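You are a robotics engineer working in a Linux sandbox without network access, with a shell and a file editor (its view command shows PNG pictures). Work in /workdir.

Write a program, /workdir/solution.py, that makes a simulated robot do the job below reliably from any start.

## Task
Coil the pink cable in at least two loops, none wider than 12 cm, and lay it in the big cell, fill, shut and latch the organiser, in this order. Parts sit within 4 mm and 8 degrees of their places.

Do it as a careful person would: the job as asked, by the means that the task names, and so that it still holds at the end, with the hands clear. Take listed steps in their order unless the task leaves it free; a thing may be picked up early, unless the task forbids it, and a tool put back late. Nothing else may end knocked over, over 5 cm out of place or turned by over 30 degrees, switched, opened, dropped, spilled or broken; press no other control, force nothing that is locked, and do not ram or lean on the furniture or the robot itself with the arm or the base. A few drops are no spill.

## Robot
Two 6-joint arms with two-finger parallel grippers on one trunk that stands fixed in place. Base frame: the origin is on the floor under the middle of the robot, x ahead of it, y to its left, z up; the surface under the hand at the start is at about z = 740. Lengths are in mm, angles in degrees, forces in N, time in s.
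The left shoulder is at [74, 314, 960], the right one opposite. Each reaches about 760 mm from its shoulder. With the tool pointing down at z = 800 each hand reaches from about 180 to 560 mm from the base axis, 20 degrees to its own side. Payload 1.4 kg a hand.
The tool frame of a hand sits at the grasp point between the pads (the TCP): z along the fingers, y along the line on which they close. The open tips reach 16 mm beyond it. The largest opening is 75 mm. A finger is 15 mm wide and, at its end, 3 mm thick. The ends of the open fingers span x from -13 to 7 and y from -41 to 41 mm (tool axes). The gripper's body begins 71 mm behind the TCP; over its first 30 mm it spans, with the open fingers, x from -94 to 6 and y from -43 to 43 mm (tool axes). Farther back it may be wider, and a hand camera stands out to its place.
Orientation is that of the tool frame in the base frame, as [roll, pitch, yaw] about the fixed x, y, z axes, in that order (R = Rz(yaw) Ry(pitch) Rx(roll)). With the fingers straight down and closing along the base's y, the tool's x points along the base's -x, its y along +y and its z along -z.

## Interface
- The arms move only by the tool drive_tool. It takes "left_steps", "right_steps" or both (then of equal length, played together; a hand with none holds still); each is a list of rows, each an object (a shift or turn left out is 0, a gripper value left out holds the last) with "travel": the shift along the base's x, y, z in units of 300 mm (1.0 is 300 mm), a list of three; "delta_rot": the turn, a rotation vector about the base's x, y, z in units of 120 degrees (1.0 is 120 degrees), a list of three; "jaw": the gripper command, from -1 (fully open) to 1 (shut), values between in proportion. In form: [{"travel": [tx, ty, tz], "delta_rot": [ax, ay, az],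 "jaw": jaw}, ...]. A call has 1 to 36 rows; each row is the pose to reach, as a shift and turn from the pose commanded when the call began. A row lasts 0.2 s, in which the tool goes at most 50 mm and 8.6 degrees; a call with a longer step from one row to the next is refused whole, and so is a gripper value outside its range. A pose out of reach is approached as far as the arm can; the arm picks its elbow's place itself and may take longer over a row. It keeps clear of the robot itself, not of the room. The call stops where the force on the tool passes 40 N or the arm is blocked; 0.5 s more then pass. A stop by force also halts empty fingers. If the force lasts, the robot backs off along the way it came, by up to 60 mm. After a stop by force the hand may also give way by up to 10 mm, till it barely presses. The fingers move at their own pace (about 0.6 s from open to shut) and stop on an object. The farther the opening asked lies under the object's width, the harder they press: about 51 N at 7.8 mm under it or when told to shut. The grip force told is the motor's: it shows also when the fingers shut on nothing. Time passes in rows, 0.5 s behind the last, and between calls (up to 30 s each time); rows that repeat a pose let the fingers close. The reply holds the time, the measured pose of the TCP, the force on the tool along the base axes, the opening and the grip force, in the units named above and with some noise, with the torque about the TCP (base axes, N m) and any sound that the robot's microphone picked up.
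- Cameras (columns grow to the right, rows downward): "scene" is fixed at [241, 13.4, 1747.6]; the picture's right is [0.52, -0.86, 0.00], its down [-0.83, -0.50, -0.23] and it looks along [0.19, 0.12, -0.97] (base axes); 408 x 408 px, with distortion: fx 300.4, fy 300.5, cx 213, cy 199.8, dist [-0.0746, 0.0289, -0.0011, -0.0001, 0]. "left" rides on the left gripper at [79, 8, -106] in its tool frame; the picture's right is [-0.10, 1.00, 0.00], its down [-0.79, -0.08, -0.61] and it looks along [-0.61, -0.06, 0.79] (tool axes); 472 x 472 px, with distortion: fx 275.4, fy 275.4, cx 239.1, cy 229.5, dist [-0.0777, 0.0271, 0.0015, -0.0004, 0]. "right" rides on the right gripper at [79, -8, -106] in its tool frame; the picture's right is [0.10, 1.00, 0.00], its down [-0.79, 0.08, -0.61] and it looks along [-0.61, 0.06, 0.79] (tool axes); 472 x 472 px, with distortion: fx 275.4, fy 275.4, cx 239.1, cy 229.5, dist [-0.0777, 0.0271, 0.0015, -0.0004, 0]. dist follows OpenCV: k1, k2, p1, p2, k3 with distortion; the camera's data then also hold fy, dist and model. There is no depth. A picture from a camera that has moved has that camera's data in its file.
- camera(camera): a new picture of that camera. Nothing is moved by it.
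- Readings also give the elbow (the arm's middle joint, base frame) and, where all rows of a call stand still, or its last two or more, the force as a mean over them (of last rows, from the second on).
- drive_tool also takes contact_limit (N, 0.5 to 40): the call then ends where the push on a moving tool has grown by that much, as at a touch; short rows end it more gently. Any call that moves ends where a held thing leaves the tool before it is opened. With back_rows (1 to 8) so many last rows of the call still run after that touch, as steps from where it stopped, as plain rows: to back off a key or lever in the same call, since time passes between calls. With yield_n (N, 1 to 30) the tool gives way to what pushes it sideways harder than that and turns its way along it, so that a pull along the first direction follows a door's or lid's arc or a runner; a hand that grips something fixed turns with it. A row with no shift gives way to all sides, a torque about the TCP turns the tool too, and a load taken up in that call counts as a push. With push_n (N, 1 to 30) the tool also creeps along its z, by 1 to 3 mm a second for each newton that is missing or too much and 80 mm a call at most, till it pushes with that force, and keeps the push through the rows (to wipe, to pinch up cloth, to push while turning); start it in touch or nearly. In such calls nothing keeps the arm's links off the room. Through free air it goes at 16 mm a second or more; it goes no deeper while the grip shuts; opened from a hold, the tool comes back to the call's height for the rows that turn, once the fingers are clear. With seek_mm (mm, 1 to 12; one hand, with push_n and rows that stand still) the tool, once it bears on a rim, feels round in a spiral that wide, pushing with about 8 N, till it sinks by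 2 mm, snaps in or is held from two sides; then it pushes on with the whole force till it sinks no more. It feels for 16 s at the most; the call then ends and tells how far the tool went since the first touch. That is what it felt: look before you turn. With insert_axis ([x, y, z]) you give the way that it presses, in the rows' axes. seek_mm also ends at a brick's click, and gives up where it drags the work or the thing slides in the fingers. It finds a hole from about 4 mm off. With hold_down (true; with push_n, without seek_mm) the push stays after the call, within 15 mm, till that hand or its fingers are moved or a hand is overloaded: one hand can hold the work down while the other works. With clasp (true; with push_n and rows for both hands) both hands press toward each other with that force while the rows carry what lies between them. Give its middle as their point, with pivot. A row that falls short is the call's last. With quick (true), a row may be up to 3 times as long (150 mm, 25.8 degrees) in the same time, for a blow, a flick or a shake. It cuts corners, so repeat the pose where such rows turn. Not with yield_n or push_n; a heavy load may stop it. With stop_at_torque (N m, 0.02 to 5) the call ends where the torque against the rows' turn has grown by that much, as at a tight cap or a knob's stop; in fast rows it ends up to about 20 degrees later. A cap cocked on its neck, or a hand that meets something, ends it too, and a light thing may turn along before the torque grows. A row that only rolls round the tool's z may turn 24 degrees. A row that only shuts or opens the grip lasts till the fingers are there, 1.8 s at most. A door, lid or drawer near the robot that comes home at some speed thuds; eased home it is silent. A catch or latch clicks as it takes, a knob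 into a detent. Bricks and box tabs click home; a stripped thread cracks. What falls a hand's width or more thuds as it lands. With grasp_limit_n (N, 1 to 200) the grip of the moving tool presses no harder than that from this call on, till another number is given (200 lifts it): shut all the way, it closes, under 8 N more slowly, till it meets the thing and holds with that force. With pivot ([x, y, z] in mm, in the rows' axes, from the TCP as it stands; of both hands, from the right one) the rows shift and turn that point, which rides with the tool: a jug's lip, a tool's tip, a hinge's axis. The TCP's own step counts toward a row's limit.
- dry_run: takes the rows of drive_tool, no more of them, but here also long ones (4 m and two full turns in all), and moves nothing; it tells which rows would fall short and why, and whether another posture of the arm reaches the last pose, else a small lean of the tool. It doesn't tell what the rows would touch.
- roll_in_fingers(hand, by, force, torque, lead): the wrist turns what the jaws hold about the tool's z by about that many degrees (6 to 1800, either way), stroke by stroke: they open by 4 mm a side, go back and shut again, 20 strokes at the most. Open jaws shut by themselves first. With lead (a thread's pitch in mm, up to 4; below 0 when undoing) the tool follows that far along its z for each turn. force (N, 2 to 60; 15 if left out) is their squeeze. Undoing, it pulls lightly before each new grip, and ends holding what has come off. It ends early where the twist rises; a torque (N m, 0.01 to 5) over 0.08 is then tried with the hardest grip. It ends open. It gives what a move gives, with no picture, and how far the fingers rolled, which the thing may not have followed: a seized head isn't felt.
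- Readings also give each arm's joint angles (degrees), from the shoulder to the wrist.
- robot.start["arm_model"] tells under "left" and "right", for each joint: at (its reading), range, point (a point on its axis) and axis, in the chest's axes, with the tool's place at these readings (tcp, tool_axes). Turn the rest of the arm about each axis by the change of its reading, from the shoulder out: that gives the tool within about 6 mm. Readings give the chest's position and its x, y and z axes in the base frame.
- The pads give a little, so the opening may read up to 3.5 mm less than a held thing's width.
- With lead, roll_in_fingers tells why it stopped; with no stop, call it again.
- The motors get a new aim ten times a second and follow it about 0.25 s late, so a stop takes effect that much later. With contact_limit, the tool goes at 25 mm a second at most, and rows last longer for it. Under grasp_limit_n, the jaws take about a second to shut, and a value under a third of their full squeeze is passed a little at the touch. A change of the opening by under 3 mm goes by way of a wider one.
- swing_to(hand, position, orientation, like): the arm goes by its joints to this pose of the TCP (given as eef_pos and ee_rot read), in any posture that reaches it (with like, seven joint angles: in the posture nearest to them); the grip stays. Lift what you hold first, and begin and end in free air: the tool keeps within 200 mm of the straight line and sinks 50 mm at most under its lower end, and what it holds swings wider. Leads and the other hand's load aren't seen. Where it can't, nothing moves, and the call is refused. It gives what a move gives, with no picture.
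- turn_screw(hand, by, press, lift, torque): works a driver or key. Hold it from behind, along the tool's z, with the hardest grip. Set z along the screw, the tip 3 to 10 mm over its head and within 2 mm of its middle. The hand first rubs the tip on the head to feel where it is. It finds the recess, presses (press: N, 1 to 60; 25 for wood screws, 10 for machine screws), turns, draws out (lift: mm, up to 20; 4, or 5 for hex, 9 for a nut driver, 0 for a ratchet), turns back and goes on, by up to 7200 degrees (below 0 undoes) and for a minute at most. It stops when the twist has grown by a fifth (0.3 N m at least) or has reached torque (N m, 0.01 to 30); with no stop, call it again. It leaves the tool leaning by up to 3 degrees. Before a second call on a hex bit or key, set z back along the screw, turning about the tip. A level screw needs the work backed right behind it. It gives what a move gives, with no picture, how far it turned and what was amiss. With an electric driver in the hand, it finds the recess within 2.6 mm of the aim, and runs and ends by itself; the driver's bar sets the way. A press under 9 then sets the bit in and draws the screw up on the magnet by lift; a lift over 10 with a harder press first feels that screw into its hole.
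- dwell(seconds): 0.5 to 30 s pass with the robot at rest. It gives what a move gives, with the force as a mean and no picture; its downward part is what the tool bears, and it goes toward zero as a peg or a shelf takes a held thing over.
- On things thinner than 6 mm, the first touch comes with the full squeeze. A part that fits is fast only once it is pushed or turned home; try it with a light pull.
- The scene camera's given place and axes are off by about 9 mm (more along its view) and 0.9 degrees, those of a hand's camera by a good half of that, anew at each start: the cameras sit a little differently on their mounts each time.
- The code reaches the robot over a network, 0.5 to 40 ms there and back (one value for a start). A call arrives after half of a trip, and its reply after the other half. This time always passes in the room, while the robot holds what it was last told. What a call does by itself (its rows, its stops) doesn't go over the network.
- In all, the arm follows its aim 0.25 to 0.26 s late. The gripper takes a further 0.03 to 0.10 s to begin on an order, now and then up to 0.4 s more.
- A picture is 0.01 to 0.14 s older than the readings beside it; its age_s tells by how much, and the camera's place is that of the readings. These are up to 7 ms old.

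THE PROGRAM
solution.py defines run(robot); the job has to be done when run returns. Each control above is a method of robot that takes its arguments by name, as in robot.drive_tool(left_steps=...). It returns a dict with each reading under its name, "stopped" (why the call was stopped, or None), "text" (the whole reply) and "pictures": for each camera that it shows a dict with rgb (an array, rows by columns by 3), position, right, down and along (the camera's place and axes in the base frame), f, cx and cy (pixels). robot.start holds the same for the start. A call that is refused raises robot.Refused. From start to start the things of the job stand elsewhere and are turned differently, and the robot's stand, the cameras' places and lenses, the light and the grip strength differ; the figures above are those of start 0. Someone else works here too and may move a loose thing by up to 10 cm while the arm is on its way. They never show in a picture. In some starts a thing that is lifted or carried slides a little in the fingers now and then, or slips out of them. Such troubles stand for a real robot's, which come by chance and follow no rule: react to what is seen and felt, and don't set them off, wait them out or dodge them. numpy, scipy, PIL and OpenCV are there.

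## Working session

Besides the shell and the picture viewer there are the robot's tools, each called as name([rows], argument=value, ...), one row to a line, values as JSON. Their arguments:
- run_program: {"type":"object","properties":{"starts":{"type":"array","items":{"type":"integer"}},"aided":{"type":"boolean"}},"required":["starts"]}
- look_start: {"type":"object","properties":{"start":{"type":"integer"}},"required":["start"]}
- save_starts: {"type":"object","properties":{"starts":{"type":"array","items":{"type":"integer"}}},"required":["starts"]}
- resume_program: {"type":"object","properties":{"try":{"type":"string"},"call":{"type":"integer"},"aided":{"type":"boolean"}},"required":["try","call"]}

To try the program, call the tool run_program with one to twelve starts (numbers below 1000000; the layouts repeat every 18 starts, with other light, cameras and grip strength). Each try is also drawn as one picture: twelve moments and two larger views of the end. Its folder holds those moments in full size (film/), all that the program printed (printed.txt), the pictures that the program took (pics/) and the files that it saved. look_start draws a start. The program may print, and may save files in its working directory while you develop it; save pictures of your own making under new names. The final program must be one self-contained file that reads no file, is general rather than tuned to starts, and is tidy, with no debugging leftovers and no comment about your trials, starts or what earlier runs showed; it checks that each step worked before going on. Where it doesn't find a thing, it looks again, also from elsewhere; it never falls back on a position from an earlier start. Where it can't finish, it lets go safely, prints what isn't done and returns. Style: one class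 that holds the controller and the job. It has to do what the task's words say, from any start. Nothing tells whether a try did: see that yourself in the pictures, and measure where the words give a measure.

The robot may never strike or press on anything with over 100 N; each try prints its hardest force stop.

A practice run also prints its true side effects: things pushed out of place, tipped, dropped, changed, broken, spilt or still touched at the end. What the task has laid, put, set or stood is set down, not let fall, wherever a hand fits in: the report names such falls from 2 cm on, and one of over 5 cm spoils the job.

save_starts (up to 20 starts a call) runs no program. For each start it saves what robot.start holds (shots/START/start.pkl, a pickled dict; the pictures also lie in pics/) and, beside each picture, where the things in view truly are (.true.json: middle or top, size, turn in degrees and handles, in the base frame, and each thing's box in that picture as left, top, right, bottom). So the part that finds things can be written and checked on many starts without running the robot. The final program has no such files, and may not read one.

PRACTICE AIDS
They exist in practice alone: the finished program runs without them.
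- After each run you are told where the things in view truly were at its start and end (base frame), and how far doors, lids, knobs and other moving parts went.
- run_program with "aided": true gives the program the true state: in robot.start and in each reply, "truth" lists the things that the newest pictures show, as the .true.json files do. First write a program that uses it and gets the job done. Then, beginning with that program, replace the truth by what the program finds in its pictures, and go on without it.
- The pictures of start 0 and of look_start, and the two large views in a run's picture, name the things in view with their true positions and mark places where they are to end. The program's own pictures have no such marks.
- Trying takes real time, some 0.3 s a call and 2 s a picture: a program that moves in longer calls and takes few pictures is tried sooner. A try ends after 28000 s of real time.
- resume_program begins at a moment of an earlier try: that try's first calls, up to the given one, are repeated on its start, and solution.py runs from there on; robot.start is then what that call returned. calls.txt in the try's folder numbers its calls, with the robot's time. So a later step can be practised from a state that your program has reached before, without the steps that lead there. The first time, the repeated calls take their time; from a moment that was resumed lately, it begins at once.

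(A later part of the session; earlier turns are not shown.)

```bash
cd /workdir && sed -n 520,1010p dev/job.py
```

```text
                        normal[mount, mount] += 10 * jac.T @ jac
                        pull[mount] += 10 * jac.T @ miss
                step = np.linalg.solve(normal, pull)
                self.error = {hand: self.error[hand] + step[12 * k:12 * k + 12] for k, hand in enumerate(HANDS)}
                self.box = self.box + step[24:]

    def register(self, views, box):
        """Match the organiser in each view and calibrate; again from the result while some views do not fit."""
        for attempt in range(3):
            for view in views:
                view['score'], view['box'] = self.spot_box(view, box[:2], 60, box[2] + np.arange(-14, 15, 2.0),
                                                           np.arange(-32, 33, 8.0))
            good = [view for view in views if view['score'] > 14]
            if any(sum(view['hand'] == hand for view in good) < 3 for hand in HANDS):
                raise self.Failed('the organiser was not found')
            self.calibrate(good)
            box = self.box
            if min(view['fit'] for view in good) > 200:
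                break

    def relocate(self, view, radius=100, swing=24):
        """Take the organiser's pose anew from one view; False if that does not show it."""
        score, box = self.spot_box(view, self.box[:2], radius, self.box[2] + np.arange(-swing, swing + 1, 2.0))
        if score < 10:
            return self.note('no box', score) or False
        for count, reach in ((RIM_LINES, 6), (BODY_LINES, 4), (BODY_LINES, 2.5), (BODY_LINES, 2.5)):
            found = self.edges(view, box, LINES[:count], reach)
            for scale in (4, 1, 0.4):
                miss, _, jac = self.edge_terms(view, box, found)
                weighted = jac.T / (1 + (miss / (scale * reach / 2)) ** 2)
                box = box + np.linalg.solve(weighted @ jac + 0.2 * np.eye(4), weighted @ miss - [0, 0, 0, 0.2 * box[3]])
        self.note('relocate', round(score), np.sum(np.abs(miss) < 1), box[:3] - self.box, round(box[3], 1))
        if np.sum(np.abs(miss) < 1) < 50:
            return False
        self.box, self.lift = box[:3], box[3]
        return True

    def survey(self):
        """Find the organiser and calibrate both arms on it."""
        for hand in sorted(HANDS, key=lambda h: -SIDE[h] * self.pose(h)[0][1]):
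            self.park(hand)
        views, box = [], None
        for hand in HANDS:
            side = SIDE[hand]
            for point in ((340, 70), (340, -60), (340, 200), (450, 50)) if box is None else ():
                view = self.look(hand, point, lean=10, height=960)
                score, found = self.spot_box(view) if view else (0, None)
                if score > 20:
                    box = found
                    break
            if box is None:
                self.park(hand)
                continue
            middle = self.placed([30, 25, TABLE], box)
            for swing, lean, roll, height in ((70, 0, 0, 930), (45, 20, 0, 940), (20, 0, 18, 890), (0, 0, 0, 870),
                                              (-10, 25, 0, 900), (-45, 0, -12, 910), (-70, 0, 0, 930)):
                view = self.look(hand, middle, yaw=self.radial(hand, middle) + side * swing, lean=lean,
                                 roll=side * roll, height=height)
                if view:
                    views.append(view)
            self.park(hand)
        self.register(views, box)
        self.target = {hand: self.chain(hand, self.aims[hand] + self.error[hand][:6])[:2] for hand in HANDS}
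        self.note('box', self.box, [(round(view['score']), view.get('fit')) for view in views], *self.error.values())
        return views

    # ---------------------------------------------------------------- the pink cable

    def pink_map(self, view, centre, half, height=TABLE + 3):
        """How pink the table is round a place, one cell a millimetre; not a number where the view misses it."""
        return self.overhead(view, view['pink'], np.asarray(centre, float), half, height, fill=np.nan)

    def plugs(self, view, centre, half):
        """The pink plugs in a view, widest first, as (middle of the body, heading that it points to, width)."""
        top = self.pink_map(view, centre, half, TABLE + 5)
        mask = np.nan_to_num(top) > max(0.3, 0.55 * np.percentile(top[top > 0.3], 90) if np.any(top > 0.3) else 1)
        depth = ndi.distance_transform_edt(mask)
        labels, count = ndi.label(ndi.gaussian_filter(depth, 1.0) > 3.7)
        cells, found = np.argwhere(mask), []
        for label in range(1, count + 1):
            core = np.argwhere(labels == label)
            middle = np.average(core, 0, depth[labels == label] ** 2)
            offsets = cells - middle
            reach = np.linalg.norm(offsets, axis=1)
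            rays = middle + np.arange(9, 23)[:, None, None] * heading(np.arange(0, 360, 6.0)).T
            filled = ndi.uniform_filter1d(ndi.map_coordinates(mask * 1.0, rays.T, order=1).mean(1), 3, mode='wrap')
            course = 6.0 * np.argmax(filled - 0.6 * np.roll(filled, 30))
            neck = offsets[(reach > 15) & (reach < 21) & (offsets @ heading(course) > 0.87 * reach)]
            width = 2 * depth[labels == label].max() - 1
            unseen = np.isnan(top[tuple(slice(max(int(c) - 18, 0), int(c) + 19) for c in middle)]).any()
            if len(neck) > 3 and not unseen and 8.5 < width < 24:
                found.append((np.asarray(centre)[:2] + middle - half, bearing(-neck.mean(0)), width))
        return sorted(found, key=lambda plug: -plug[2])

    def find_plug(self, hand, places, wanted):
        """Look at one place after another till a plug is seen that passes a test."""
        for place in places:
            view = self.look(hand, place, yaw=0.6 * self.radial(hand, place), lean=10, height=950)
            for plug in self.plugs(view, place, 220) if view else ():
                if wanted(plug):
                    return plug
        return None

    def cable_map(self, views):
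        """Pink map of the right half of the table from several views, and the plugs that they show."""
        top, plugs = 0.0, []
        for place, view in views:
            top = np.fmax(top, self.pink_map(view, MAP_CENTRE, MAP_HALF, self.draped))
            plugs += [plug + (np.linalg.norm(plug[0] - place),) for plug in self.plugs(view, place, 200)]
        kept = []
        for plug in sorted(plugs, key=lambda plug: plug[3]):
            if all(np.linalg.norm(plug[0] - other[0]) > 18 for other in kept):
                kept.append(plug[:3])
        return top, sorted(kept, key=lambda plug: -plug[2])

    @staticmethod
    def trace(top, cell, course, length):
        """Cells, 4 mm apart, of the pinkest smooth line that leaves a cell of a map, and how pink each is."""
        score = ndi.gaussian_filter(np.clip(np.nan_to_num(top), 0, 0.7), 1.0)
        swings = np.arange(-21, 22, 3.5)
        cells, courses, totals, steps = np.array([cell], float), np.array([course], float), np.zeros(1), []
        for _ in range(int(length / 4)):
            courses = (courses[:, None] + swings).ravel()
            cells = np.repeat(cells, len(swings), 0) + 4 * heading(courses).T
            pink = ndi.map_coordinates(score, cells.T, order=1)
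            totals = (totals[:, None] - 0.0005 * swings ** 2).ravel() + pink
            order = np.argsort(-totals)
            bins = np.round(np.c_[cells / 3, courses / 12][order]).astype(int) @ [1 << 24, 1 << 12, 1]
            keep = order[np.sort(np.unique(bins, return_index=True)[1])[:300]]
            cells, courses, totals = cells[keep], courses[keep], totals[keep]
            steps.append((cells, pink[keep], keep // len(swings)))
        best, line = 0, []
        for cells, pink, parents in steps[::-1]:
            line.append([*cells[best], pink[best]])
            best = parents[best]
        return np.array(line)[::-1, :2], np.array(line)[::-1, 2]

    def cable(self):
        """The cable as it lies, as points 4 mm apart from the wide plug on, or None."""
        near, far = 255, np.clip(self.box[0] + 160, 440, 510)
        views, origin = [], MAP_CENTRE - MAP_HALF
        for places in ([(near, -30), (far, -60), (far, -290), (near, -270)], [(near, -470), (far, -470)]):
            for x, y in places:
                place = np.array([x, self.box[1] + y])
                view = self.look('right', place, yaw=0.6 * self.radial('right', place), lean=5, height=950)
                views += [(place, view)] if view else []
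            top, plugs = self.cable_map(views)
            for point, pointing, width in plugs:
                cells, pink = self.trace(top, point - 12 * heading(pointing) - origin, pointing + 180, CABLE)
                line = cells + origin
                lost = (pink < 0.25) & (line[:, 0] > 205)
                ends = [other for other in plugs if other[0] is not point and np.linalg.norm(other[0] - line[-1]) < 45]
                self.note('cable', np.round(point), round(pointing), round(width), lost.sum(), len(ends))
                whole = lost.sum() < 12 and ends
                if whole or width > 14 and lost[:130].sum() < 8 and (len(views) > 4 or pink[:130].min() > 0.2):
                    line = line[::-1] if whole and ends[0][2] > width + 1.5 else line
                    self.plot(top, line - origin)
                    return line
        self.plot(top, np.zeros((0, 2)))
        return None

    def local(self, points):
        """How far places lie behind and to the left of the middle of the big cell."""
        return tuple((np.asarray(points)[..., :2] - self.box[:2]) @ heading(self.box[2] + k) for k in (0, 90))

    def off_box(self, points):
        """How far places lie outside the open organiser, seen from above."""
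        back, left = self.local(points)
        return np.hypot(np.maximum(np.abs(back - 68) - 138, 0), np.maximum(np.abs(left - 33.5) - 102, 0))

    def in_cell(self, points):
        """How far places lie inside the walls of the big cell."""
        back, left = self.local(points)
        return np.minimum(61 - np.abs(back), 65 - np.abs(left))

    def draped(self, points):
        """The likely height of cable that lies over these places."""
        return np.interp(self.off_box(points), (10, 110), (RIM + 3, TABLE + 3))

    def relief(self, points):
        """Height of the table and the open organiser under these places, its walls taken thick."""
        back, left = self.local(points)
        lid = RIM - 0.146 * (back - HINGE)
        return np.select([self.in_cell(points) > 4, (np.abs(back) < 70) & (np.abs(left - 33.5) < 107),
                          (np.abs(back - 130) < 55) & (np.abs(left - 33.5) < 94), self.off_box(points) < 6],
                         [TABLE + 2, RIM, lid - 6, lid], TABLE)

    def clears_box(self, pos, rot, width):
        """Whether the fingers, open this wide, keep off the organiser."""
        edge = np.vstack([np.linspace([x0, side * (width / 2 + 3), TIP], [x1, side * (width / 2 + 14), -71], 12)
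                          for x0, x1 in ((-9, -94), (7, 7)) for side in (-1, 1)])
        points = pos + edge @ rot.T
        return np.all(points[:, 2] > np.where(self.relief(points) > TABLE + 2, self.relief(points) - 3, 0))

    def strand_grip(self, hand, line, indices, leans, flips=(0,), asides=(0, -15, 15)):
        """The first of these points of the cable that a hand can pinch cleanly, with its heading, the yaw and the lean."""
        for k in indices:
            others = np.delete(line, slice(max(k - 9, 0), k + 10), 0)
            if np.linalg.norm(others - line[k], axis=1).min() < 22 or self.relief(line[k]) == RIM:
                continue
            surface = RIM - 8 if self.in_cell(line[k]) > 0 else self.relief(line[k])
            course = bearing(line[k - 3] - line[k + 3])
            for aside, lean, flip in product(asides, leans, flips):
                rot = facing(course + flip + aside, lean)
                pos = self.resting(hand, line[k], rot, 28, surface)
                if self.clears_box(pos, rot, 28) and all(self.reachable(hand, pos + shift, rot, 6) for shift in ([-8, 0, -8], [0, 0, 50])):
                    return k, course, course + flip + aside, lean
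        return None

    def locate_strand(self, point, course):
        """Place in space of the strand near a point, from a view on either side of it, or None."""
        for hand, aside, side in product(HANDS, (0, 35, -35), (0, 12, -12)):
            hows = [dict(yaw=self.radial(hand, point) + aside, height=885, tilt=turn(np.r_[heading(course), 0], side + tilt))
                    for tilt in (-15, 15)]
            if all(self.aim(hand, point, **how) for how in hows):
                break
        views = [self.look(hand, point, **how) for how in hows]
        if hand == 'right':
            self.park(hand)
        if None in views:
            return None
        best = (0.0, None)
        for height, swing in product(np.arange(TABLE + 3, 815, 2.5), np.arange(-20, 21, 4.0)):
            first, second = (self.overhead(view, view['pink'], point, (14, 22), height, course + swing).clip(0, 0.8)
                             for view in views)
            match = ndi.uniform_filter1d(np.minimum(first, second).mean(0), 3) - 0.003 * np.abs(np.arange(-22, 23))
            if match.max() > best[0]:
                best = match.max(), np.r_[point + (match.argmax() - 22) * heading(course + swing + 90), height]
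        self.note('strand', hand, point, round(course), round(best[0], 2), best[1])
        return best[1] if best[0] > 0.3 else None

    def pinch_strand(self, hand, point, course, yaw, lean):
        """Pinch the bare cable, on the table or where it spans the organiser; False if it is not found there."""
        rot = facing(yaw, lean)
        point = np.r_[point, TABLE + 2] if self.off_box(point) > 110 else self.locate_strand(point, course)
        if point is None:
            return False
        floor = float(self.relief(point))
        pos = self.resting(hand, point, rot, 28, max(point[2] - 8, floor))
        if not self.approach(hand, pos, rot, jaw=28):
            return False
        if not self.clears_box(pos, rot, 28):
            return self.note('no room', point) or False
        if point[2] < floor + 9:
            self.pinch(hand, point, rot, 28, floor)
        else:
            self.move(hand, pos + [0, 0, 25], rot, step=25)
            lag = np.clip(self.pose(hand)[0] - self.target[hand][0], -8, 8)
            self.move(hand, pos - lag, step=15, hold=1)
            self.move(hand, jaw=0, hold=3)
        if self.opening(hand) > 5.5:
            self.note('caught', self.opening(hand))
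            self.let_go(hand)
            return False
        return True

    def approach(self, hand, pos, rot, **options):
        """Go to a place above a pose, clear of all that lies on the table."""
        for up in (100, 80, 65, 50):
            if self.reachable(hand, pos + [0, 0, up], rot, 1):
                break
        return self.move(hand, pos + [0, 0, up], rot, **options)

    def bow(self, along):
        """Place and heading on the curve that the cable should lie in, this far from the cell toward the wide plug."""
        steps = np.linspace(0, along, 40)
        courses = np.clip(45 - np.degrees(steps / 105), -90, 100)
        return self.box[:2] + heading(courses).mean(1) * along, courses[-1]

    def take_middle(self):
        """Draw the cable across the big cell and pinch its middle; gives the left hand's lean and the halves' lengths."""
        wanted = int(MIDDLE / 4)
        near = sorted(range(wanted - 70, wanted + 25), key=lambda k: abs(k - wanted))
        missed = True
        for attempt in range(9):
            line = self.cable()
            if line is None:
                continue
            grip = final = None
            if not missed:
                self.park('right')
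                grip = final = self.strand_grip('left', line, [k for k in near[:9] if self.off_box(line[k]) < 60], (-12,))
                grip = grip or self.strand_grip('left', line, near, (0, -12, 12, 24), (0, 180))
                self.note('left grip', grip and (4 * (grip[0] - wanted), line[grip[0]] - self.box[:2], np.round(grip[1:])))
            if grip is None:
                pointing, missed = bearing(line[0] - line[2]), False
                self.fetch((line[0] + 12 * heading(pointing), pointing, 16))
                continue
            k, course, yaw, lean = grip
            missed = not self.pinch_strand('left', line[k], course, yaw, lean)
            if not missed:
                if final:
                    return lean, {-1: 4.0 * k, 1: CABLE - 4 * k}
                spot, new = self.bow(4 * (wanted - k))
                turned = self.radial('left', line[k]) + wrap(yaw - self.radial('left', line[k]))
                self.sweep('left', [(*line[k], 810, turned), (*(spot + 25 * heading(new + 45)), 830, turned + wrap(new - course)),
                                    (*spot, RIM + 14, turned + wrap(new - course))], lean)
                self.let_go('left', 30)
            self.park('left')
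        raise self.Failed('the middle of the pink cable could not be gripped')

    def fetch(self, plug):
        """Draw the cable toward the organiser by its wide plug, and lay that down again on the right."""
        grip = self.grip_plug(plug, 0)
        if grip:
            yaw, lean, _ = grip
            cell, spot = self.box[:2], self.parking()
            self.sweep('right', [(*self.tip('right')[:2], 830, yaw), (*(cell + [20, -60]), 930, 50), (*(cell + [50, 150]), 980, 60),
                                 (*(cell + [120, 100]), 930, 10), (spot[0] + 15, cell[1] - 20, 870, -60),
                                 (*spot, 790, -90), (*spot, TABLE + 7, -90)], lean)
            self.let_go('right')

    def parking(self):
        """Where the wide plug lies out of the way."""
        return np.array([min(self.box[0] + 180, 525), self.box[1] - 200])

    def sweep(self, hand, waypoints, pitch=0.0, wish=(0.0, 0.0), **options):
        """Carry the fingertips through (x, y, z, yaw), leaning as needed and turning as far as the wrist goes."""
        waypoints = np.array(waypoints, float)
        dense = [waypoints[0]]
        for a, b in zip(waypoints, waypoints[1:]):
            count = int(max(np.linalg.norm((b - a)[:3]) / 80, abs(b[3] - a[3]) / 24)) + 1
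            dense += list(np.linspace(a, b, count + 1)[1:])
        goals, lean, leans = [], np.array(wish, float), []
        for *point, yaw in dense[::-1]:
            radial = self.radial(hand, point)
            for room, choices in ((132, 5), (126, 5), (120, 5), (114, 30), (108, 90), (96, 130)):
                turned = np.clip(yaw, radial - room, radial + room)
                found = self.posture(hand, np.array(point), turned, pitch, 0.7 * lean + 0.3 * np.array(wish), choices)
                if found:
                    *goal, lean = found
                    goals.append(goal)
                    leans.append((round(turned), *lean))
                    break
            else:
                leans.append((round(yaw), 'none'))
        self.note('sweep', [l for l in leans[::-1] if l[1] == 'none' or np.hypot(*l[1:]) > 42], leans[-1], leans[0])
        self.yaw = leans[0][0]
        return bool(goals) and self.drive(hand, *goals[::-1], **options)

    def posture(self, hand, point, yaw, pitch, wish, choices=60):
        """The pose with the fingertips at a point whose lean is nearest to a wished one, with that lean."""
        for lean in LEANS[np.argsort(np.linalg.norm(LEANS - wish, axis=1))][:choices]:
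            rot = spin([-lean[1], lean[0], 0]) @ facing(yaw, pitch)
            if self.reachable(hand, point - rot @ PAD, rot):
                return point - rot @ PAD, rot, lean
        return None

    def settle(self, hand):
        """Make up for the joints' give, so that the hand truly stands where it was sent."""
        pos, rot = self.target[hand]
        self.move(hand, pos + np.clip(pos - self.pose(hand)[0], -12, 12), step=20)

    def sink(self, hand, height):
        """Make up for the joints' give on the way down, so that the fingertips are truly this low."""
        self.move(hand, self.target[hand][0] + [0, 0, np.clip(height - self.tip(hand)[2], -14, 0)], step=5)

    def anchor(self, pitch, yaw, radius, height, roll=42.0):
        """Hold the middle of the cable over the side of the big cell, with the left hand leaning out of the way."""
        options = product((0, 6, 12, 20, 30), (0, 8, 16), (0, -8, -16, 8, -26))
        for back, less, more in sorted(options, key=lambda option: 1.5 * option[0] + option[1] + abs(option[2]) / 2):
            course = yaw - back * np.sign(yaw - 10)
            rot = turn(np.r_[heading(course), 0], less - roll) @ facing(course, pitch + more)
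            pos = np.r_[self.box[:2] + radius * heading(course + 90), TABLE + height] - rot @ PAD
            if self.reachable('left', pos - [8, 0, 0], rot):
                (back or less or more) and self.note('anchor', course, roll - less, more, pitch)
                self.move('left', pos, rot, step=25)
                return self.settle('left')
        raise self.Failed('the left hand cannot hold the cable over the big cell')

    def plug_stance(self, point, pointing, sense, width=36):
        """Yaw and lean of the right hand on a plug: turned as far against the sense as it goes, else along the plug."""
        radial = self.radial('right', point)
        first = radial - sense * 150 + sense * ((sense * (pointing - radial) + 150) % 180) if sense else pointing
        options = product((0, 180) if sense else (0,), (0, 7, 14, 20), (0, 12, -12, 24, -24, 36, 46))
        for flip, aside, lean in sorted(options, key=lambda option: option[0] + 2 * option[1] + abs(option[2])):
            yaw = first + sense * flip - aside * np.sign(first - radial)
            rot = facing(yaw, lean)
            pos = self.resting('right', point, rot, width, TABLE)
            front = (pos + np.array([[-130, 0, -130], CAMERA]) @ rot.T)[:, 0].max()
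            if front < max(570, point[0] + 45) and self.clears_box(pos, rot, width) and all(
                    self.reachable('right', pos + [0, 0, up], rot) for up in (-8, 50)):
                return yaw, lean, first + sense * flip
        return None

    def grip_plug(self, plug, sense):
        """Grip a plug with the right hand, after a closer look; gives the hand's yaw and lean and the plug's heading."""
        point, _, width = plug
        view = self.look('right', point, yaw=0.6 * self.radial('right', point), height=880)
        near = [seen for seen in (self.plugs(view, point, 110) if view else []) if abs(seen[2] - width) < 3.5]
        point, pointing, _ = min(near or [plug], key=lambda seen: np.linalg.norm(seen[0] - point))
        stance = self.plug_stance(point, pointing, sense)
        if stance is None:
            return self.note('no stance', point, pointing)
        yaw, lean, along = stance
        self.approach('right', self.resting('right', point, facing(yaw, lean), 36, TABLE), facing(yaw, lean))
        held = 8 < self.pinch('right', point, facing(yaw, lean), 36) < 18
        self.note('grip', np.round(point - self.box[:2]), round(pointing), 'yaw', round(yaw), lean, self.opening('right'))
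        if not held:
            self.grip('right', 36)
            self.rise('right', 850)
            return None
        return yaw, lean, pointing + yaw - along

    def let_go(self, hand, wider=12):
        self.grip(hand, self.opening(hand) + wider, hold=1)
        pos, rot = self.target[hand]
        self.move(hand, pos - 70 * rot[:, 2] if rot[2, 2] < -0.8 else pos + [0, 0, 70], step=25)

    def park_plug(self, places):
        """Lay the wide plug out of the way of the small one."""
        for attempt in range(3):
            plug = self.find_plug('right', places, lambda plug: plug[2] > 14)
            grip = plug and self.grip_plug(plug, 0)
            if grip:
                spot = self.parking()
                self.sweep('right', [(*self.tip('right')[:2], 800, grip[0]), (*spot, 800, -85), (*spot, TABLE + 7, -85)], grip[1])
                return self.let_go('right')

    def tail(self, sense, places):
        """The last stretch of one half of the cable, as points 4 mm apart from its plug on, with all the pink near it."""
        def wanted(plug):
            return self.in_cell(plug[0]) < 0 and (sense < 0 or plug[2] < 14)
        plug = self.find_plug('right', places, wanted)
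        if plug is None:
            return None
        centre = plug[0] - 35 * heading(plug[1])
        view = self.look('right', centre, yaw=0.6 * self.radial('right', centre), height=900)
        seen = [other for other in self.plugs(view, centre, 130) if wanted(other)] if view else []
        if not seen:
            return None
        point, pointing, _ = min(seen, key=lambda other: np.linalg.norm(other[0] - plug[0]))
        top = self.pink_map(view, centre, 170, TABLE + 2)
        cells, pink = self.trace(top, point - 12 * heading(pointing) - centre + 170, pointing + 180, 170)
        self.show(view, centre, 170, cells)
        return cells + centre - 170, pink, np.argwhere(np.nan_to_num(top) > 0.3) + centre - 170

    def grip_tail(self, sense, along, places):
        """Pinch the bare cable about this far behind a plug; gives that length, the hand's yaw and lean and the cable's heading."""
        found = self.tail(sense, places)
        if found is None:
            return self.note('no tail')
        line, pink, cells = found
        for k in sorted(range(max(int(along / 4) - 4, 3), int(along / 4) + 4), key=lambda k: abs(4 * k + 4 - along)):
            course = bearing(line[k - 2] - line[k + 2])
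            offsets = cells - line[k]
            beside = np.abs(offsets @ heading(course + 90))[np.abs(offsets @ heading(course)) < 13]
            width = min(30.0, 2 * beside[beside > 8].min(initial=99) - 10)
            stance = width > 15 and np.mean(pink[:k + 3] > 0.25) > 0.85 and self.plug_stance(line[k], course, sense, width)
            if stance:
                break
        else:
            return self.note('no tail grip', along, line[k] - self.box[:2], round(width), np.mean(pink[:k + 3] > 0.25))
        yaw, lean, parallel = stance
        rot = facing(yaw, lean)
        self.approach('right', self.resting('right', line[k], rot, width, TABLE), rot)
        opening = self.pinch('right', line[k], rot, width)
        self.note('tail', 4 * k + 4, np.round(line[k] - self.box[:2]), round(course), 'yaw', round(yaw), lean, round(width), opening)
        if opening > 5.5:
            self.let_go('right')
            return None
        return 4 * k + 4, yaw, lean, course + yaw - parallel

    def put_down(self, way, lean):
        """Carry the cable along a way that ends on the table, and leave it there; gives where to look for it."""
        self.sweep('right', way, lean)
        self.sink('right', TABLE + 6)
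        self.let_go('right', 16)
        end = np.array(way[-1][:2])
        return [end, end + [60, -100], end + [-50, -100], end + [100, 50]]

    def turning_place(self, sense, length):
        """Where the end of a half is laid down, turned round, to be gripped anew."""
        at = self.tip('left')[:2] + (0.55 * length + 15) * heading(LOBES[sense]['pull'] + 8 * sense)
        while self.off_box(at) < 55:
            at[1] -= 5
        return at

    def tauten(self, pull):
        """Creep along a heading till the cable holds the right hand back; gives the distance between the hands."""
        for step in range(9):
            before = self.tip('right')[:2] @ heading(pull)
            self.move('right', self.target['right'][0] + np.r_[9 * heading(pull), 0], step=9)
            if step and self.tip('right')[:2] @ heading(pull) - before < 4.5:
                break
        return (self.tip('right') - self.tip('left'))[:2] @ heading(pull)

    def kink(self, sense, length, places):
        """Bend the end of one half of the cable twice, so that it keeps a hook, and leave that turned toward the cell."""
        pull = LOBES[sense]['pull']
        for along, bend in KINKS:
```

```bash
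cd /workdir && sed -n 1010,1500p dev/job.py; cat dev/t_k.py; cat dev/t_w.py; cat dev/hook.py; cat dev/mk.sh dev/r.sh dev/l.sh
```

```text
        for along, bend in KINKS:
            for attempt in range(3):
                grip = self.grip_tail(sense, along, places)
                if grip:
                    break
            else:
                raise self.Failed('the end of the pink cable could not be gripped')
            along, yaw, lean, course = grip
            straight, held = yaw + wrap(pull - course), self.tip('left')[:2]
            spot = held + (length - along - 40) * heading(pull)
            self.sweep('right', [(*self.tip('right')[:2], TABLE + 12, yaw), (*spot, TABLE + 12, straight + 15 * sense)], lean)
            reach = self.tauten(pull)
            self.note('taut', round(reach + along), round(length), self.tip('left')[:2] - held)
            spot, length = held + (reach - 10) * heading(pull), reach + along + 15
            self.sweep('right', [(*(spot + 10 * heading(pull)), TABLE + 12, straight + 40 * sense), (*spot, TABLE + 12, straight + sense * bend)], lean)
            self.raw('right')
            if along < HOLD:
                way = [(*(spot - 35 * heading(pull) + 10 * heading(pull + 90 * sense)), TABLE + 8, straight + sense * (bend - 10))]
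            else:
                at = self.turning_place(sense, length - along)
                way = [(*(at + [10 * sense, -30]), TABLE + 50, straight + sense * 183), (*at, TABLE + 6, straight + sense * 198)]
            places = self.put_down(way, lean)
        return places

    def lobe(self, sense, length, pitch, places):
        """Make one half of the cable into a loop in the big cell, while the left hand holds the middle."""
        plan = LOBES[sense]
        self.anchor(pitch, *plan['anchor'])
        places = self.kink(sense, length, places)
        leaving, path = plan['yaw'] + 90 + 90 * sense, np.array(plan['path'], float)
        path[:, :2] = self.box[:2] + (path[:, :2] * [sense, 1]) @ turn('z', plan['yaw'])[:2, :2].T
        for stroke in range(4):
            grip = self.grip_tail(sense, HOLD, places)
            if not grip:
                continue
            along, yaw, lean, course = grip
            turned = 290 + wrap(sense * (course - leaving) - 290)
            room = sense * (self.radial('right', self.box) - yaw) + 120
            self.note('stroke', sense, 'turned', round(turned), 'can', round(turned + room))
            start = (*self.tip('right')[:2], TABLE + 50, yaw)
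            if turned + room > plan['total'] - 45:
                way = [(x, y, TABLE + z, yaw + sense * max(0, plan['total'] - short - turned)) for x, y, z, short in path]
                self.sweep('right', [start, way[0]], lean, (0, -15))
                self.anchor(pitch, plan['yaw'], *plan['hold'][0])
                self.sweep('right', way, lean, (0, -15))
                self.anchor(pitch, plan['yaw'], *plan['hold'][1])
                self.sink('right', TABLE + 10)
                self.note('laid', round(turned + sense * (self.yaw - yaw)))
                self.let_go('right')
                return True
            at = self.turning_place(sense, length - along - 50)
            goal = yaw + sense * (330 - turned)
            places = self.put_down([start, (*(at + [10 * sense, -30]), TABLE + 50, goal), (*at, TABLE + 6, goal)], lean)
        return False

    # ---------------------------------------------------------------- the white cable

    def bundle_match(self, view, pose, camera, part):
        """How well the white cable's pattern at a pose (x, y, heading of its back, lift) correlates with a view."""
        pixels = self.project(view, self.placed(BUNDLE[part], pose), camera)
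        seen = ndi.map_coordinates(view['bright'], pixels.T[::-1], order=1)
        return np.corrcoef(np.exp(seen), BUNDLE_SHADE[part])[0, 1] if seen.min() > 0 else 0.0

    def fit_bundle(self, view, pose, steps=(3, 3, 8, 0), part=slice(None)):
        """Score and pose of the best match of the white cable near a pose."""
        camera, pose = self.camera(view), np.array(pose, float)
        best = self.bundle_match(view, pose, camera, part)
        for scale in (1, 1, 1, 0.5, 0.5, 0.5, 0.25, 0.25, 0.12, 0.12, 0.06):
            for step, sign in product(np.diag(steps)[np.nonzero(steps)], (scale, -scale)):
                score = self.bundle_match(view, pose + sign * step, camera, part)
                if score > best:
                    best, pose = score, pose + sign * step
        return best, pose

    def spot_bundle(self, view, centre, half):
        """Score and pose of the loose white cable in a view, searched this far round a place."""
        centre = np.asarray(centre, float)[:2]
        top = self.overhead(view, np.exp(view['bright']), centre, half + 30, 755.0, cell=2.0)
        places = centre + 2.0 * np.stack(np.mgrid[:len(top) - 30, :len(top) - 30], -1) - 2 * (half // 2)
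        back, left = self.local(places)
        weight = np.where(self.off_box(places) > 0, 1, 0.8) * (ndi.minimum_filter(top, 25)[15:-15, 15:-15] > 0)
        weight[np.hypot(back + SMALL_CELL[1], left - SMALL_CELL[0]) < 25] = 0       # the cable that is packed already
        pattern = np.full((65, 65), 0.3, np.float32)
        pattern[tuple(np.int32(BUNDLE[:, 1::-1] + 32).clip(0, 64).T)] = BUNDLE_SHADE
        best = (0.0, np.r_[centre, 0, 0])
        for yaw in range(0, 360, 12):
            turned = ndi.rotate(ndi.gaussian_filter(pattern, 1.0), yaw, reshape=False, order=1, cval=0.3)[2:-2:2, 2:-2:2]
            score = cv2.matchTemplate(top, turned, cv2.TM_CCOEFF_NORMED) * weight
            if score.max() > best[0]:
                best = score.max(), np.r_[places.reshape(-1, 2)[score.argmax()], yaw, 0]
        score, pose = self.fit_bundle(view, best[1])
        return score - 0.1 * (self.off_box(pose) == 0 and self.local(pose)[0] > HINGE), pose

    def find_bundle(self, last):
        """Pose of the loose white cable from a close view, looking first where it was last; or None."""
        places = [self.box[:2] + place for place in ([50, 270], [160, 230], [0, 350], [150, 360], [0, 150], [100, 0])]
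        for place in last + places:
            view = self.look('left', place[:2], yaw=0.6 * self.radial('left', place), lean=5, height=930)
            score, pose = self.spot_bundle(view, place, 230) if view else (0, None)
            for aside in (0, 40) if score > 0.4 else ():
                radial = self.radial('left', pose)
                view = self.look('left', pose[:2] + 20 * heading(radial), yaw=radial + aside, height=845)
                score, found = self.spot_bundle(view, pose, 110) if view else (0, None)
                self.note('bundle', round(score, 2), found)
                if score > 0.5:
                    return found
        return None

    def bundle_grip(self, pose, flip, lean, roll=0.0):
        """Pose of the left hand on the wide plug of the white cable."""
        rot, point = facing(pose[2] - 90 + flip, lean, roll), self.placed(WHITE_PLUG, pose)
        return self.resting('left', point, rot, 14, point[2]), rot

    def can_grip(self, pose, *stance):
        pos, rot = self.bundle_grip(pose, *stance)
        return all(self.reachable('left', pos + [0, 0, up], rot) for up in (-5, 60))

    def bundle_place(self):
        return np.r_[self.placed(SMALL_CELL)[:2], self.box[2], 2.0]

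    def bundle_plan(self, pose):
        """A stance to pick the white cable up in, and where it goes: into its cell, or first to a handier place."""
        stances = [(flip, lean) for lean in (8, 0, 18, -10, 28) for flip in (0, 180)]
        for stance in stances:
            if self.can_grip(pose, *stance) and self.can_grip(self.bundle_place(), *stance):
                return (*stance, 0), self.bundle_place()
        spot = np.array([330.0, self.placed([215, 0, 0])[1]])
        for roll, stance, aside in product((0, 10, -10, 20, -20, 30, -30), stances, (0, 30, -30, 60, -60, 85, -85)):
            handy = np.r_[spot, self.radial('left', spot) + 90 + aside, 0]
            if self.can_grip(pose, *stance, roll) and self.can_grip(handy, *stance) and self.can_grip(handy, 0, 8):
                return (*stance, roll), handy
        raise self.Failed('the white cable is out of reach')

    def take_bundle(self, pose, stance):
        """Pinch the white cable by its wide plug, after a look from right above; gives the hand's height over it."""
        pos, rot = self.bundle_grip(pose, *stance)
        self.approach('left', pos, rot, jaw=75)
        self.move('left', pos + [0, 0, 40], rot, step=20, hold=1)
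        view = self.picture('left')
        if self.off_box(pose) == 0:
            (back, left), swing = self.local(pose), pose[2] - self.box[2]
            score = self.relocate(view, 24, 6)
            seen = np.r_[self.placed([left, back, 0])[:2], self.box[2] + swing, 0]
        else:
            score, seen = self.fit_bundle(view, pose)
        self.note('close', score, seen - pose)
        if score < 0.5:
            return None
        seen[3] = pose[3]
        pos, rot = self.bundle_grip(seen, *stance)
        width = self.pinch('left', self.placed(WHITE_PLUG, seen), rot, 24, WHITE_PLUG[2] + seen[3], firmly=False, gently=seen[3] > 0)
        self.note('white', np.round(stance), width, self.pose('left')[0] - pos)
        return self.pose('left')[0][2] - pos[2] if 11 < width < 17 else None

    def held_miss(self, stance, over):
        """Shift and turn that bring the held white cable over its cell, from the holes in its plug and the cell's rim."""
        view = self.picture('left')
        self.relocate(view, 24, 6)
        pos, rot = self.pose('left')
        pose = np.r_[0, 0, bearing(rot[:2, 1]) + stance[0], -over]
        pose += np.insert(pos - self.bundle_grip(np.r_[pose[:3], 0], *stance[:2])[0], 2, 0)
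        holes = self.placed(HOLES, pose)
        top = self.overhead(view, view['bright'], holes, (7, 10), holes[2], pose[2], 0.5)
        across, along = np.mgrid[-8:9, -5:6] / 2
        pair = cv2.matchTemplate(top, np.float32(-np.exp(-((np.abs(across) - 2.7) ** 2 + along ** 2) / 2.5)), cv2.TM_CCOEFF_NORMED)
        back, left = (np.array(np.unravel_index(pair.argmax(), pair.shape)) - (np.array(pair.shape) - 1) / 2) / 2
        self.note('holes', round(pair.max(), 2), left, back)
        if pair.max() > 0.42:
            pose[:2] = self.placed([left, back, 0], pose)[:2]
        miss = self.bundle_place() - pose
        return miss[:2], wrap(miss[2])

    def set_bundle(self, goal, stance, over):
        """Carry the white cable to a place and lower it there, into the organiser by sight; False if it is lost."""
        def shift(miss, swing, height):
            now, (sent, rot) = self.pose('left')[0], self.target['left']
            self.move('left', sent + [*miss, pos[2] + over + height - now[2]], turn('z', swing) @ rot, step=6, hold=1)
            return self.pose('left')[0] - [*(now[:2] + miss), pos[2] + over + height]

        self.rise('left', self.pose('left')[0][2] + 45)
        pos, rot = self.bundle_grip(goal, *stance[:2])
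        self.move('left', pos + [0, 0, 48], rot, step=25, angle=6)
        if self.opening('left') < 11:
            return False
        self.move('left', pos + [0, 0, 40], step=15, hold=1)
        if self.off_box(goal) > 0:
            shift([0, 0], 0, -3)
            return self.opening('left') > 11
        for aside in (0, 3, -3):
            miss, swing = self.held_miss(stance, over)
            rest = shift(miss + aside * heading(self.box[2]), swing, 33)
            rest = shift(-rest[:2], 0, 26)
            rest = shift(-rest[:2], 0, 8)
            self.note('down', aside, miss, round(swing, 1), rest)
            if rest[2] < 12 or aside < 0 or self.opening('left') < 11:
                break
            self.move('left', self.target['left'][0] + [0, 0, 38], step=15, hold=1)
        for height in (2, -2) if rest[2] < 12 else ():
            miss, swing = self.held_miss(stance, over)
            self.note('centre', miss, round(swing, 1), shift(np.clip(miss, -4, 4), np.clip(swing, -4, 4), height))
        return self.opening('left') > 11

    def packed_bundle(self):
        """Pose of the white cable in its cell, with whether it sits right; None if it is not there."""
        view = self.view_box('left', SMALL_CELL, 855)
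        lift = [0, 0, 0, 2 + self.lift]
        score, pose = self.fit_bundle(view, self.spot_bundle(view, self.bundle_place(), 30)[1] + lift, (1, 1, 3, 0))
        clear, rear = self.fit_bundle(view, np.r_[self.placed(SMALL_CELL * [1, -1, 1])[:2], self.box[2], 0] + lift, (1, 1, 3, 0))
        pose[3] = 2.0
        miss = self.bundle_place() - pose
        self.note('packed', round(score, 2), round(clear, 2), np.array(self.local(pose)), round(wrap(miss[2]), 1), round(miss[3], 1), np.array(self.local(rear))); self.show(view, self.placed(SMALL_CELL)[:2], 60, height=760)
        if score < 0.45:
            return None, False
        return pose, score > 0.85 * clear and np.linalg.norm(miss[:2]) < 3.2 and abs(wrap(miss[2]) - 1.5) < 5

    def fill(self):
        """Set the loose white cable in the empty small cell, the same way round as the other one."""
        self.park('right')
        pose, last = None, []
        for attempt in range(7):
            pose = self.find_bundle(last) if pose is None else pose
            if pose is None:
                continue
            stance, goal = self.bundle_plan(pose)
            over = self.take_bundle(pose, stance)
            carried = over is not None and self.set_bundle(goal, stance, over)
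            self.grip('left', 23, hold=1)
            self.move('left', self.target['left'][0] + [0, 0, 70], step=20)
            last, boxed, pose = [goal if carried else self.tip('left')], self.off_box(goal if carried else pose) == 0, None
            if boxed:
                pose, right = self.packed_bundle(); self.spy('packed')
                if right:
                    return
        raise self.Failed('the white cable does not sit in its cell')

    # ---------------------------------------------------------------- the lid and the latches

    def view_box(self, hand, point=(33, 0, 0), height=890):
        """Look at a point of the organiser and take the organiser's pose anew; gives the view."""
        for aside, more in ((0, 0), (30, 0), (-30, 40), (0, 80)):
            place = self.placed(point)[:2]
            view = self.look(hand, place, yaw=self.radial(hand, place) + SIDE[hand] * aside, height=height + more)
            if view and self.relocate(view):
                return view
        raise self.Failed('the organiser was not found again')

    def wall_grip(self, radius, lean, angle=LID_OPEN, box=None):
        """Pose of the left hand as it pinches the lid's left wall, with the lid at this angle."""
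        box = self.box if box is None else box
        rot = facing(box[2], lean + LID_OPEN - angle)
        return self.placed([134.5, *lid_point(radius, 1, angle)], box) - rot @ PAD, rot

    def wall_stance(self, angles, boxes):
        """Radius and lean with which the left hand can hold the lid at these angles and places, or None."""
        for lean, radius in product((5, 15, 25, -8), (90, 70, 105)):
            if all(self.reachable('left', *self.wall_grip(radius, lean, angle, box), 6) for angle, box in product(angles, boxes)):
                return radius, lean
        return None

    def take_lid(self, radius, lean):
        """Pinch the left wall of the open lid; False if the fingers do not find it."""
        pos, rot = self.wall_grip(radius, lean)
        self.approach('left', pos, rot, jaw=24)
        if 0.4 < self.pinch('left', pos + rot @ PAD, rot, 24, lid_point(radius, 6)[1], firmly=False, gently=True) < 4:
            return True
        self.note('no wall', self.opening('left'))
        self.let_go('left')
        return False

    def prop(self, hand, angles, depths, outside):
        """Poses in which the shut fingers, coming from their side, touch the lid's edge on its outside or inside."""
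        sideways = np.r_[heading(self.box[2] + 90), 0]
        for roll, lean in sorted(product((50, 40, 60), (0, 12, -12, 24, -24, 36, -36)), key=lambda pair: abs(pair[0] - 50) + abs(pair[1])):
            rot, poses = facing(self.box[2], lean, -SIDE[hand] * roll), []
            for angle, depth in zip(angles, depths):
                normal = np.r_[heading(self.box[2]) * np.sin(np.radians(angle)), np.cos(np.radians(angle))] * (1 if outside else -1)
                edge = self.placed([33.3 + SIDE[hand] * 100, *lid_point(100, 8 * outside, angle)])
                section = np.array([[x, y, 0] for x in (7, -9 - depth) for y in (-5, 5)]) @ rot.T
                section -= np.outer(section @ sideways, rot[:, 2]) / (rot[:, 2] @ sideways)
                poses.append((edge + (depth - TIP) * rot[:, 2] - (section @ normal).min() * normal, rot))
            if all(self.reachable(hand, *pose) for pose in poses):
                return poses
        return None

    def lid_plan(self):
        """How the left hand raises the lid, the right one pushes it over and the left one lowers it."""
        return (self.wall_stance((LID_OPEN, 160, 132), [self.box]), self.prop('right', (148, 134, 118, 103, 88, 76, 66), [30] * 7, True),
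                self.prop('left', (62, 48, 35, 24, 15), (30, 30, 26, 18, 10), False))

    def latch_pose(self, hand, back, height):
        """Pose with the near fingertip at a point before a latch, and the far one over the lid."""
        rot = turn(np.r_[heading(self.box[2] + 90), 0], -14.5) @ facing(self.box[2] - 90 * SIDE[hand])
        return self.placed([LATCHES[hand], back, height]) - TIP * rot[:, 2] + SIDE[hand] * 36 * rot[:, 1], rot

    def handy(self, box):
        """Whether the hands could fill, shut and latch the organiser if it stood there."""
        now, self.box = self.box, box
        good = (all(self.reachable(hand, *self.latch_pose(hand, -80, height)) for hand, height in product(HANDS, (750, 790)))
                and self.can_grip(self.bundle_place() - [8, 0, 0, 0], 0, 8) and None not in self.lid_plan())
        self.box = now
        return good

    def make_room(self):
        """Slide the organiser by its lid, if the hands cannot work on it where it stands, and no farther than they need."""
        for attempt in range(3):
            self.park('left')
            middle = self.placed([33, 0, 0])[:2]
            for shift, swing in sorted(product(range(-40, 81, 8), range(-30, 31, 5)), key=lambda pair: np.hypot(pair[0], 1.8 * pair[1])):
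                goal = np.r_[middle + [shift, 0] - 33 * heading(self.box[2] + swing + 90), self.box[2] + swing]
                if abs(goal[2]) <= abs(self.box[2]) + 5 and self.handy(goal):
                    break
            else:
                raise self.Failed('the organiser stands out of reach')
            self.note('room', shift, swing)
            if shift == swing == 0:
                return
            goal += (goal - self.box) * 0.1
            stance = self.wall_stance([LID_OPEN], [self.box, goal])
            if stance and self.take_lid(*stance):
                self.drive('left', *[self.wall_grip(*stance, 185, box) for box in np.linspace(self.box, goal, 3)], step=10, angle=3)
                self.move('left', *self.wall_grip(*stance, box=goal), hold=1)
                self.let_go('left')
                self.box = goal
            self.view_box('left')
        self.park('left')

    def lid_angle(self, view):
        """The angle at which the lid's lines fit a view best."""
        def support(angle):
            found = self.edges(view, self.box, lid_lines(angle)[[1, 4, 5, 6, 7]], 2.5)
            return np.sum(np.abs(self.edge_terms(view, self.box, found)[0]) < 1.2)
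        angles = [0, 3, 6, 10, 15, 22, *range(72, 110, 3), 182, 185, LID_OPEN]
        self.note('lid', [(angle, support(angle)) for angle in sorted(angles, key=support)[-3:]])
        return max(angles, key=support)

    def swing_lid(self, upright):
        """Raise the lid with the left hand, push it over with the right one, and ease it down with the left."""
        self.park('left')
        stance, push, catch = self.lid_plan()
        if stance is None or push is None:
            raise self.Failed('the lid is out of reach')
        if not upright:
            if not self.take_lid(*stance):
                return
            self.spy('taken')
            self.drive('left', *[self.wall_grip(*stance, angle) for angle in np.linspace(180, 132, 6)], step=15, angle=5)
            self.spy('raised')
            self.view_box('right', (-25, -15, 0), 900)
            push = self.lid_plan()[1] or push
            self.move('right', self.target['right'][0] + [0, -100, 20])
        right = np.r_[heading(self.box[2] - 90), 0]
        self.move('right', push[0][0] + 80 * right + [0, 0, 60], push[0][1], jaw=0)
        self.drive('right', (push[0][0] + 50 * right, push[0][1]), *push[:2], step=15)
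        if not upright:
            self.grip('left', 24, hold=1); self.spy('handed')
            pos, rot = self.target['left']
            self.move('left', pos - 25 * rot[:, 2], step=10)
            self.move('left', pos - 50 * rot[:, 2] - 70 * right + [0, 0, 30], jaw=0)
        catch = self.lid_plan()[2] or catch
        if catch:
            self.move('left', catch[0][0] - 60 * right, catch[0][1], jaw=0)
            self.move('left', *catch[0], step=20)
        self.drive('right', *push[2:], step=12); self.spy('pushed')
        self.move('right', push[-1][0] + 70 * right + [0, 0, 50])
        if catch:
            self.drive('left', *catch[1:], step=12); self.spy('low')
            self.move('left', catch[-1][0] - 35 * right + [0, 0, 2], step=8); self.spy('out')
        self.park('right')

    def shut(self):
        """Shut the lid."""
        for attempt in range(4):
            self.rise('left', 900)
            view = self.view_box('left', height=930); self.views.append(view)
            angle = self.lid_angle(view)
            if angle < 30:
                return
            if angle > 150:
                self.make_room()
            self.swing_lid(angle < 150)
        raise self.Failed('the lid is not shut')

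    def latch(self, hand):
        """Fold a latch down with the near finger, press the lid with the far one, and squeeze till it clicks."""
        self.park(OTHER[hand])
        for press in (9, 13, 16):
            self.views.append(self.view_box(hand))
            self.move(hand, *self.latch_pose(hand, -73, 830), jaw=72)
            self.move(hand, *self.latch_pose(hand, -73, 787), step=15)
            lag = np.clip(self.pose(hand)[0] - self.target[hand][0], -8, 8)
            self.move(hand, self.latch_pose(hand, -72, 760)[0] - lag, step=5, hold=1)
            clicks = self.clicks; self.spy('down')
            self.move(hand, self.latch_pose(hand, -72, 758 - press)[0] - lag, step=5)
            self.note('pressed', self.pose(hand)[0] - self.latch_pose(hand, -72, 758)[0])
            for width, force in ((67, 7), (63, 7), (59, 200), (52, 200)):
                self.grip(hand, width, hold=3, grasp_limit_n=force)
                if self.clicks > clicks:
                    break
            self.spy((width, force))
            self.move(hand, self.target[hand][0] + [0, 0, press + 4], step=5, grasp_limit_n=200)
            self.move(hand, self.target[hand][0] + [0, 0, 60], step=20, jaw=75)
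            if self.clicks > clicks:
                return
        raise self.Failed(f'the {hand} latch did not click')

    def plot(self, top, cells):
        im = cv2.cvtColor(np.uint8(np.clip(np.nan_to_num(top, nan=.3), 0, 1) * 255), cv2.COLOR_GRAY2BGR)
        for k, c in enumerate(cells[::4]): cv2.circle(im, (int(c[1]), int(c[0])), 9 if k == 26 else 2, (0, 0, 255), -1)
        for a, b in LINES[[0, 1, 2, 3, 4, 10, 11, 12, 13]]: cv2.line(im, *(tuple(np.int32(self.placed(p)[:2] - MAP_CENTRE + MAP_HALF)[::-1].tolist()) for p in (a, b)), (0, 160, 0), 2)
        c = int(np.clip(self.box[1] - 120 - MAP_CENTRE[1] + MAP_HALF[1], 310, 610)); im = np.vstack([im, np.zeros((59, im.shape[1], 3), np.uint8)])[:, c - 310:c + 310]
        self.tile(im[::-1, ::-1].copy())

    def snap(self, tag='', half=260):
        shot = self.robot.camera(camera='scene')['pictures']['scene']
        view = dict(focal=np.array([shot['f'], shot['fy']]), middle=np.array([shot['cx'], shot['cy']]), dist=np.array(shot['dist'], float))
        cam = np.array(shot['position'], float), np.array([shot['right'], shot['down'], shot['along']], float).T
        g = np.linspace(half, -half, 240); P = np.dstack([*np.meshgrid(self.box[0] + g, self.box[1] - 90 + g, indexing='ij'), np.full((240, 240), 750)])
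        px = self.project(view, P, cam).astype(np.float32); im = cv2.remap(np.asarray(shot['rgb'], np.float32), px[..., 0], px[..., 1], cv2.INTER_CUBIC)
        im = np.uint8(np.clip(im[..., ::-1] * 110 / im.mean(), 0, 255)).copy(); cv2.putText(im, tag, (3, 14), 0, .5, (0, 255, 255), 1); self.tile(im)

    def spy(self, tag):
        truth = self.robot.camera(camera='scene').get('truth') or []
        box = [t for t in truth if t['name'] == 'guest cable organiser']; rel = []
        for t in truth if box else ():
            if 'white' in t['name']:
                d = np.array(t['centre']) - box[0]['centre']; rel.append(np.array([d[:2] @ heading(box[0]['yaw'] + 90), d[:2] @ heading(box[0]['yaw'] + 180) + 33.4, t['centre'][2] - 752, wrap(t['yaw'] - box[0]['yaw'])]))
        self.note('spy', tag, *[t.get('now') if 'now' in t else np.r_[t['centre'], t['yaw']] for t in sorted(truth, key=lambda t: t['name']) if 'organiser' in t['name'] and abs(t.get('now', 0) - 88) > .3], *sorted(rel, key=lambda r: r[0]))

    def raw(self, hand, box=(90, 390)):
        v = self.picture(hand); a, b = box; im = cv2.resize(np.uint8(np.clip(v['rgb'][a - 40:b - 40, a:b, ::-1] * 1.4, 0, 255)), (240, 240), interpolation=cv2.INTER_AREA)
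        self.tile(im)

    def tile(self, im):
        self.tiles = getattr(self, 'tiles', []) + [cv2.resize(im, (160, 160), interpolation=cv2.INTER_AREA)]
        tiles = self.tiles + [np.zeros_like(self.tiles[0])] * (-len(self.tiles) % 12)
        cv2.imwrite('tiles.png', np.vstack([np.hstack(tiles[k:k + 12]) for k in range(0, len(tiles), 12)]))

    def show(self, view, centre, half, strand=(), cell=None, yaw=0, width=0, height=TABLE + 3):
        im = np.uint8(np.clip(self.overhead(view, view['rgb'][..., ::-1].copy(), centre, half, height) * 1.3, 0, 255))
        for p in strand[9::10]: cv2.circle(im, (int(p[1]), int(p[0])), 3, (255, 255, 0), -1)
        for sg in (-1, 1) if cell is not None else ():
            a, b = (cell + sg * (width + 3) / 2 * heading(yaw + 90) + k * heading(yaw) for k in (-6, 6))
            cv2.line(im, (int(a[1]), int(a[0])), (int(b[1]), int(b[0])), (0, 255, 0), 2)
        self.tile(im[::-1, ::-1].copy())

def test(s, robot):
    s.views = []
    import os
    KINKS[:] = [[(40, 128), (125, 125)], [(18, 135), (110, 125)], [(56, 135), (135, 125)]][int(os.getcwd().split('start')[-1]) // 18 % 3]
    if 'RESUME' not in globals():
        views = s.survey()
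        pickle.dump(dict(views=views, error=s.error, box=s.box, start={k: v for k, v in robot.start.items() if k != 'pictures'}), open('cal.pkl', 'wb'))
        pitch, lengths = s.take_middle()
        s.rise('left', 820)
        s.anchor(pitch, 55, 25, 45)
        s.park_plug([s.box[:2] + p for p in ([130, -220], [150, -130], [150, -400], [0, -330])])
        pickle.dump(dict(error=s.error, box=s.box, level=s.level, pitch=pitch, lengths=lengths), open('state.pkl', 'wb'))
        s.note('anchored', lengths)
    else: pitch, lengths = s.pitch, s.lengths
    def cell():
        v = s.look('right', s.box[:2] + [0, -10], yaw=s.radial('right', s.box), height=900, lean=5)
        if v: s.relocate(v); s.show(v, s.box[:2], 100, height=TABLE + 14)
    s.note('B', s.lobe(1, lengths[1], pitch, [s.box[:2] + p for p in ([100, -250], [0, -330], [150, -130], [150, -400])])); cell()
    s.note('A', s.lobe(-1, lengths[-1], pitch, [s.parking(), s.box[:2] + [100, -250]])); cell()
    s.park('right')
    s.anchor(pitch, 24, 44, 30, 12); s.anchor(pitch, 24, 46, 12, 12)
    s.let_go('left'); s.park('left'); cell()

def test(s, robot):
    s.views = []
    views = s.survey()
    start = {k: v for k, v in robot.start.items() if k != 'pictures'}
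    pickle.dump(dict(views=views, error=s.error, box=s.box, start=start), open('cal.pkl', 'wb'))
    try:
        s.make_room(); s.snap('room')
        pickle.dump(dict(error=s.error, box=s.box, level=s.level), open('state.pkl', 'wb'))
        s.fill(); s.snap('fill')
        s.shut(); s.snap('shut')
        s.latch('left'); s.latch('right')
        s.park('right'); s.views.append(s.view_box('left')); s.show(s.views[-1], s.placed([33, 0, 0])[:2], 130, height=770); s.park('left')
    finally:
        pickle.dump(dict(views=s.views, error=s.error, box=s.box, start=start), open('late.pkl', 'wb'))


import pickle, traceback
def run(robot):
    np.set_printoptions(precision=1, suppress=True, linewidth=200, legacy='1.25')
    if 'RESUME' in globals():
        now = robot.start; robot.start = pickle.load(open(f'/workdir/runs/{RESUME}/cal.pkl', 'rb'))['start']; s = Job(robot)
        s.__dict__.update(pickle.load(open(f'/workdir/runs/{RESUME}/{globals().get("STATE", "state")}.pkl', 'rb'))); s.reply = {**s.reply, **now}
        [s.resume(h) for h in HANDS]
    else: s = Job(robot)
    try: test(s, robot)
    except Exception: s.note(traceback.format_exc()[-900:]); print('EXC')
cd /workdir; cat dev/job.py dev/$1.py dev/hook.py > solution.py; python -m py_compile solution.py
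cd /workdir; echo "RESUME='$2'" | cat dev/job.py - dev/$1.py dev/hook.py > solution.py; python -m py_compile solution.py
cd /workdir; date; for d in runs/$1_*; do echo "== $d"; grep -v -e ' pinch [lr]' -e ' box' -e '^  *[~^]' -e 'sweep \[\]' $d/log.txt | sed 's/, /,/g; s/  */ /g' | cut -c1-${2:-170}; done; sh dev/tiles.sh $1 >/dev/null
```

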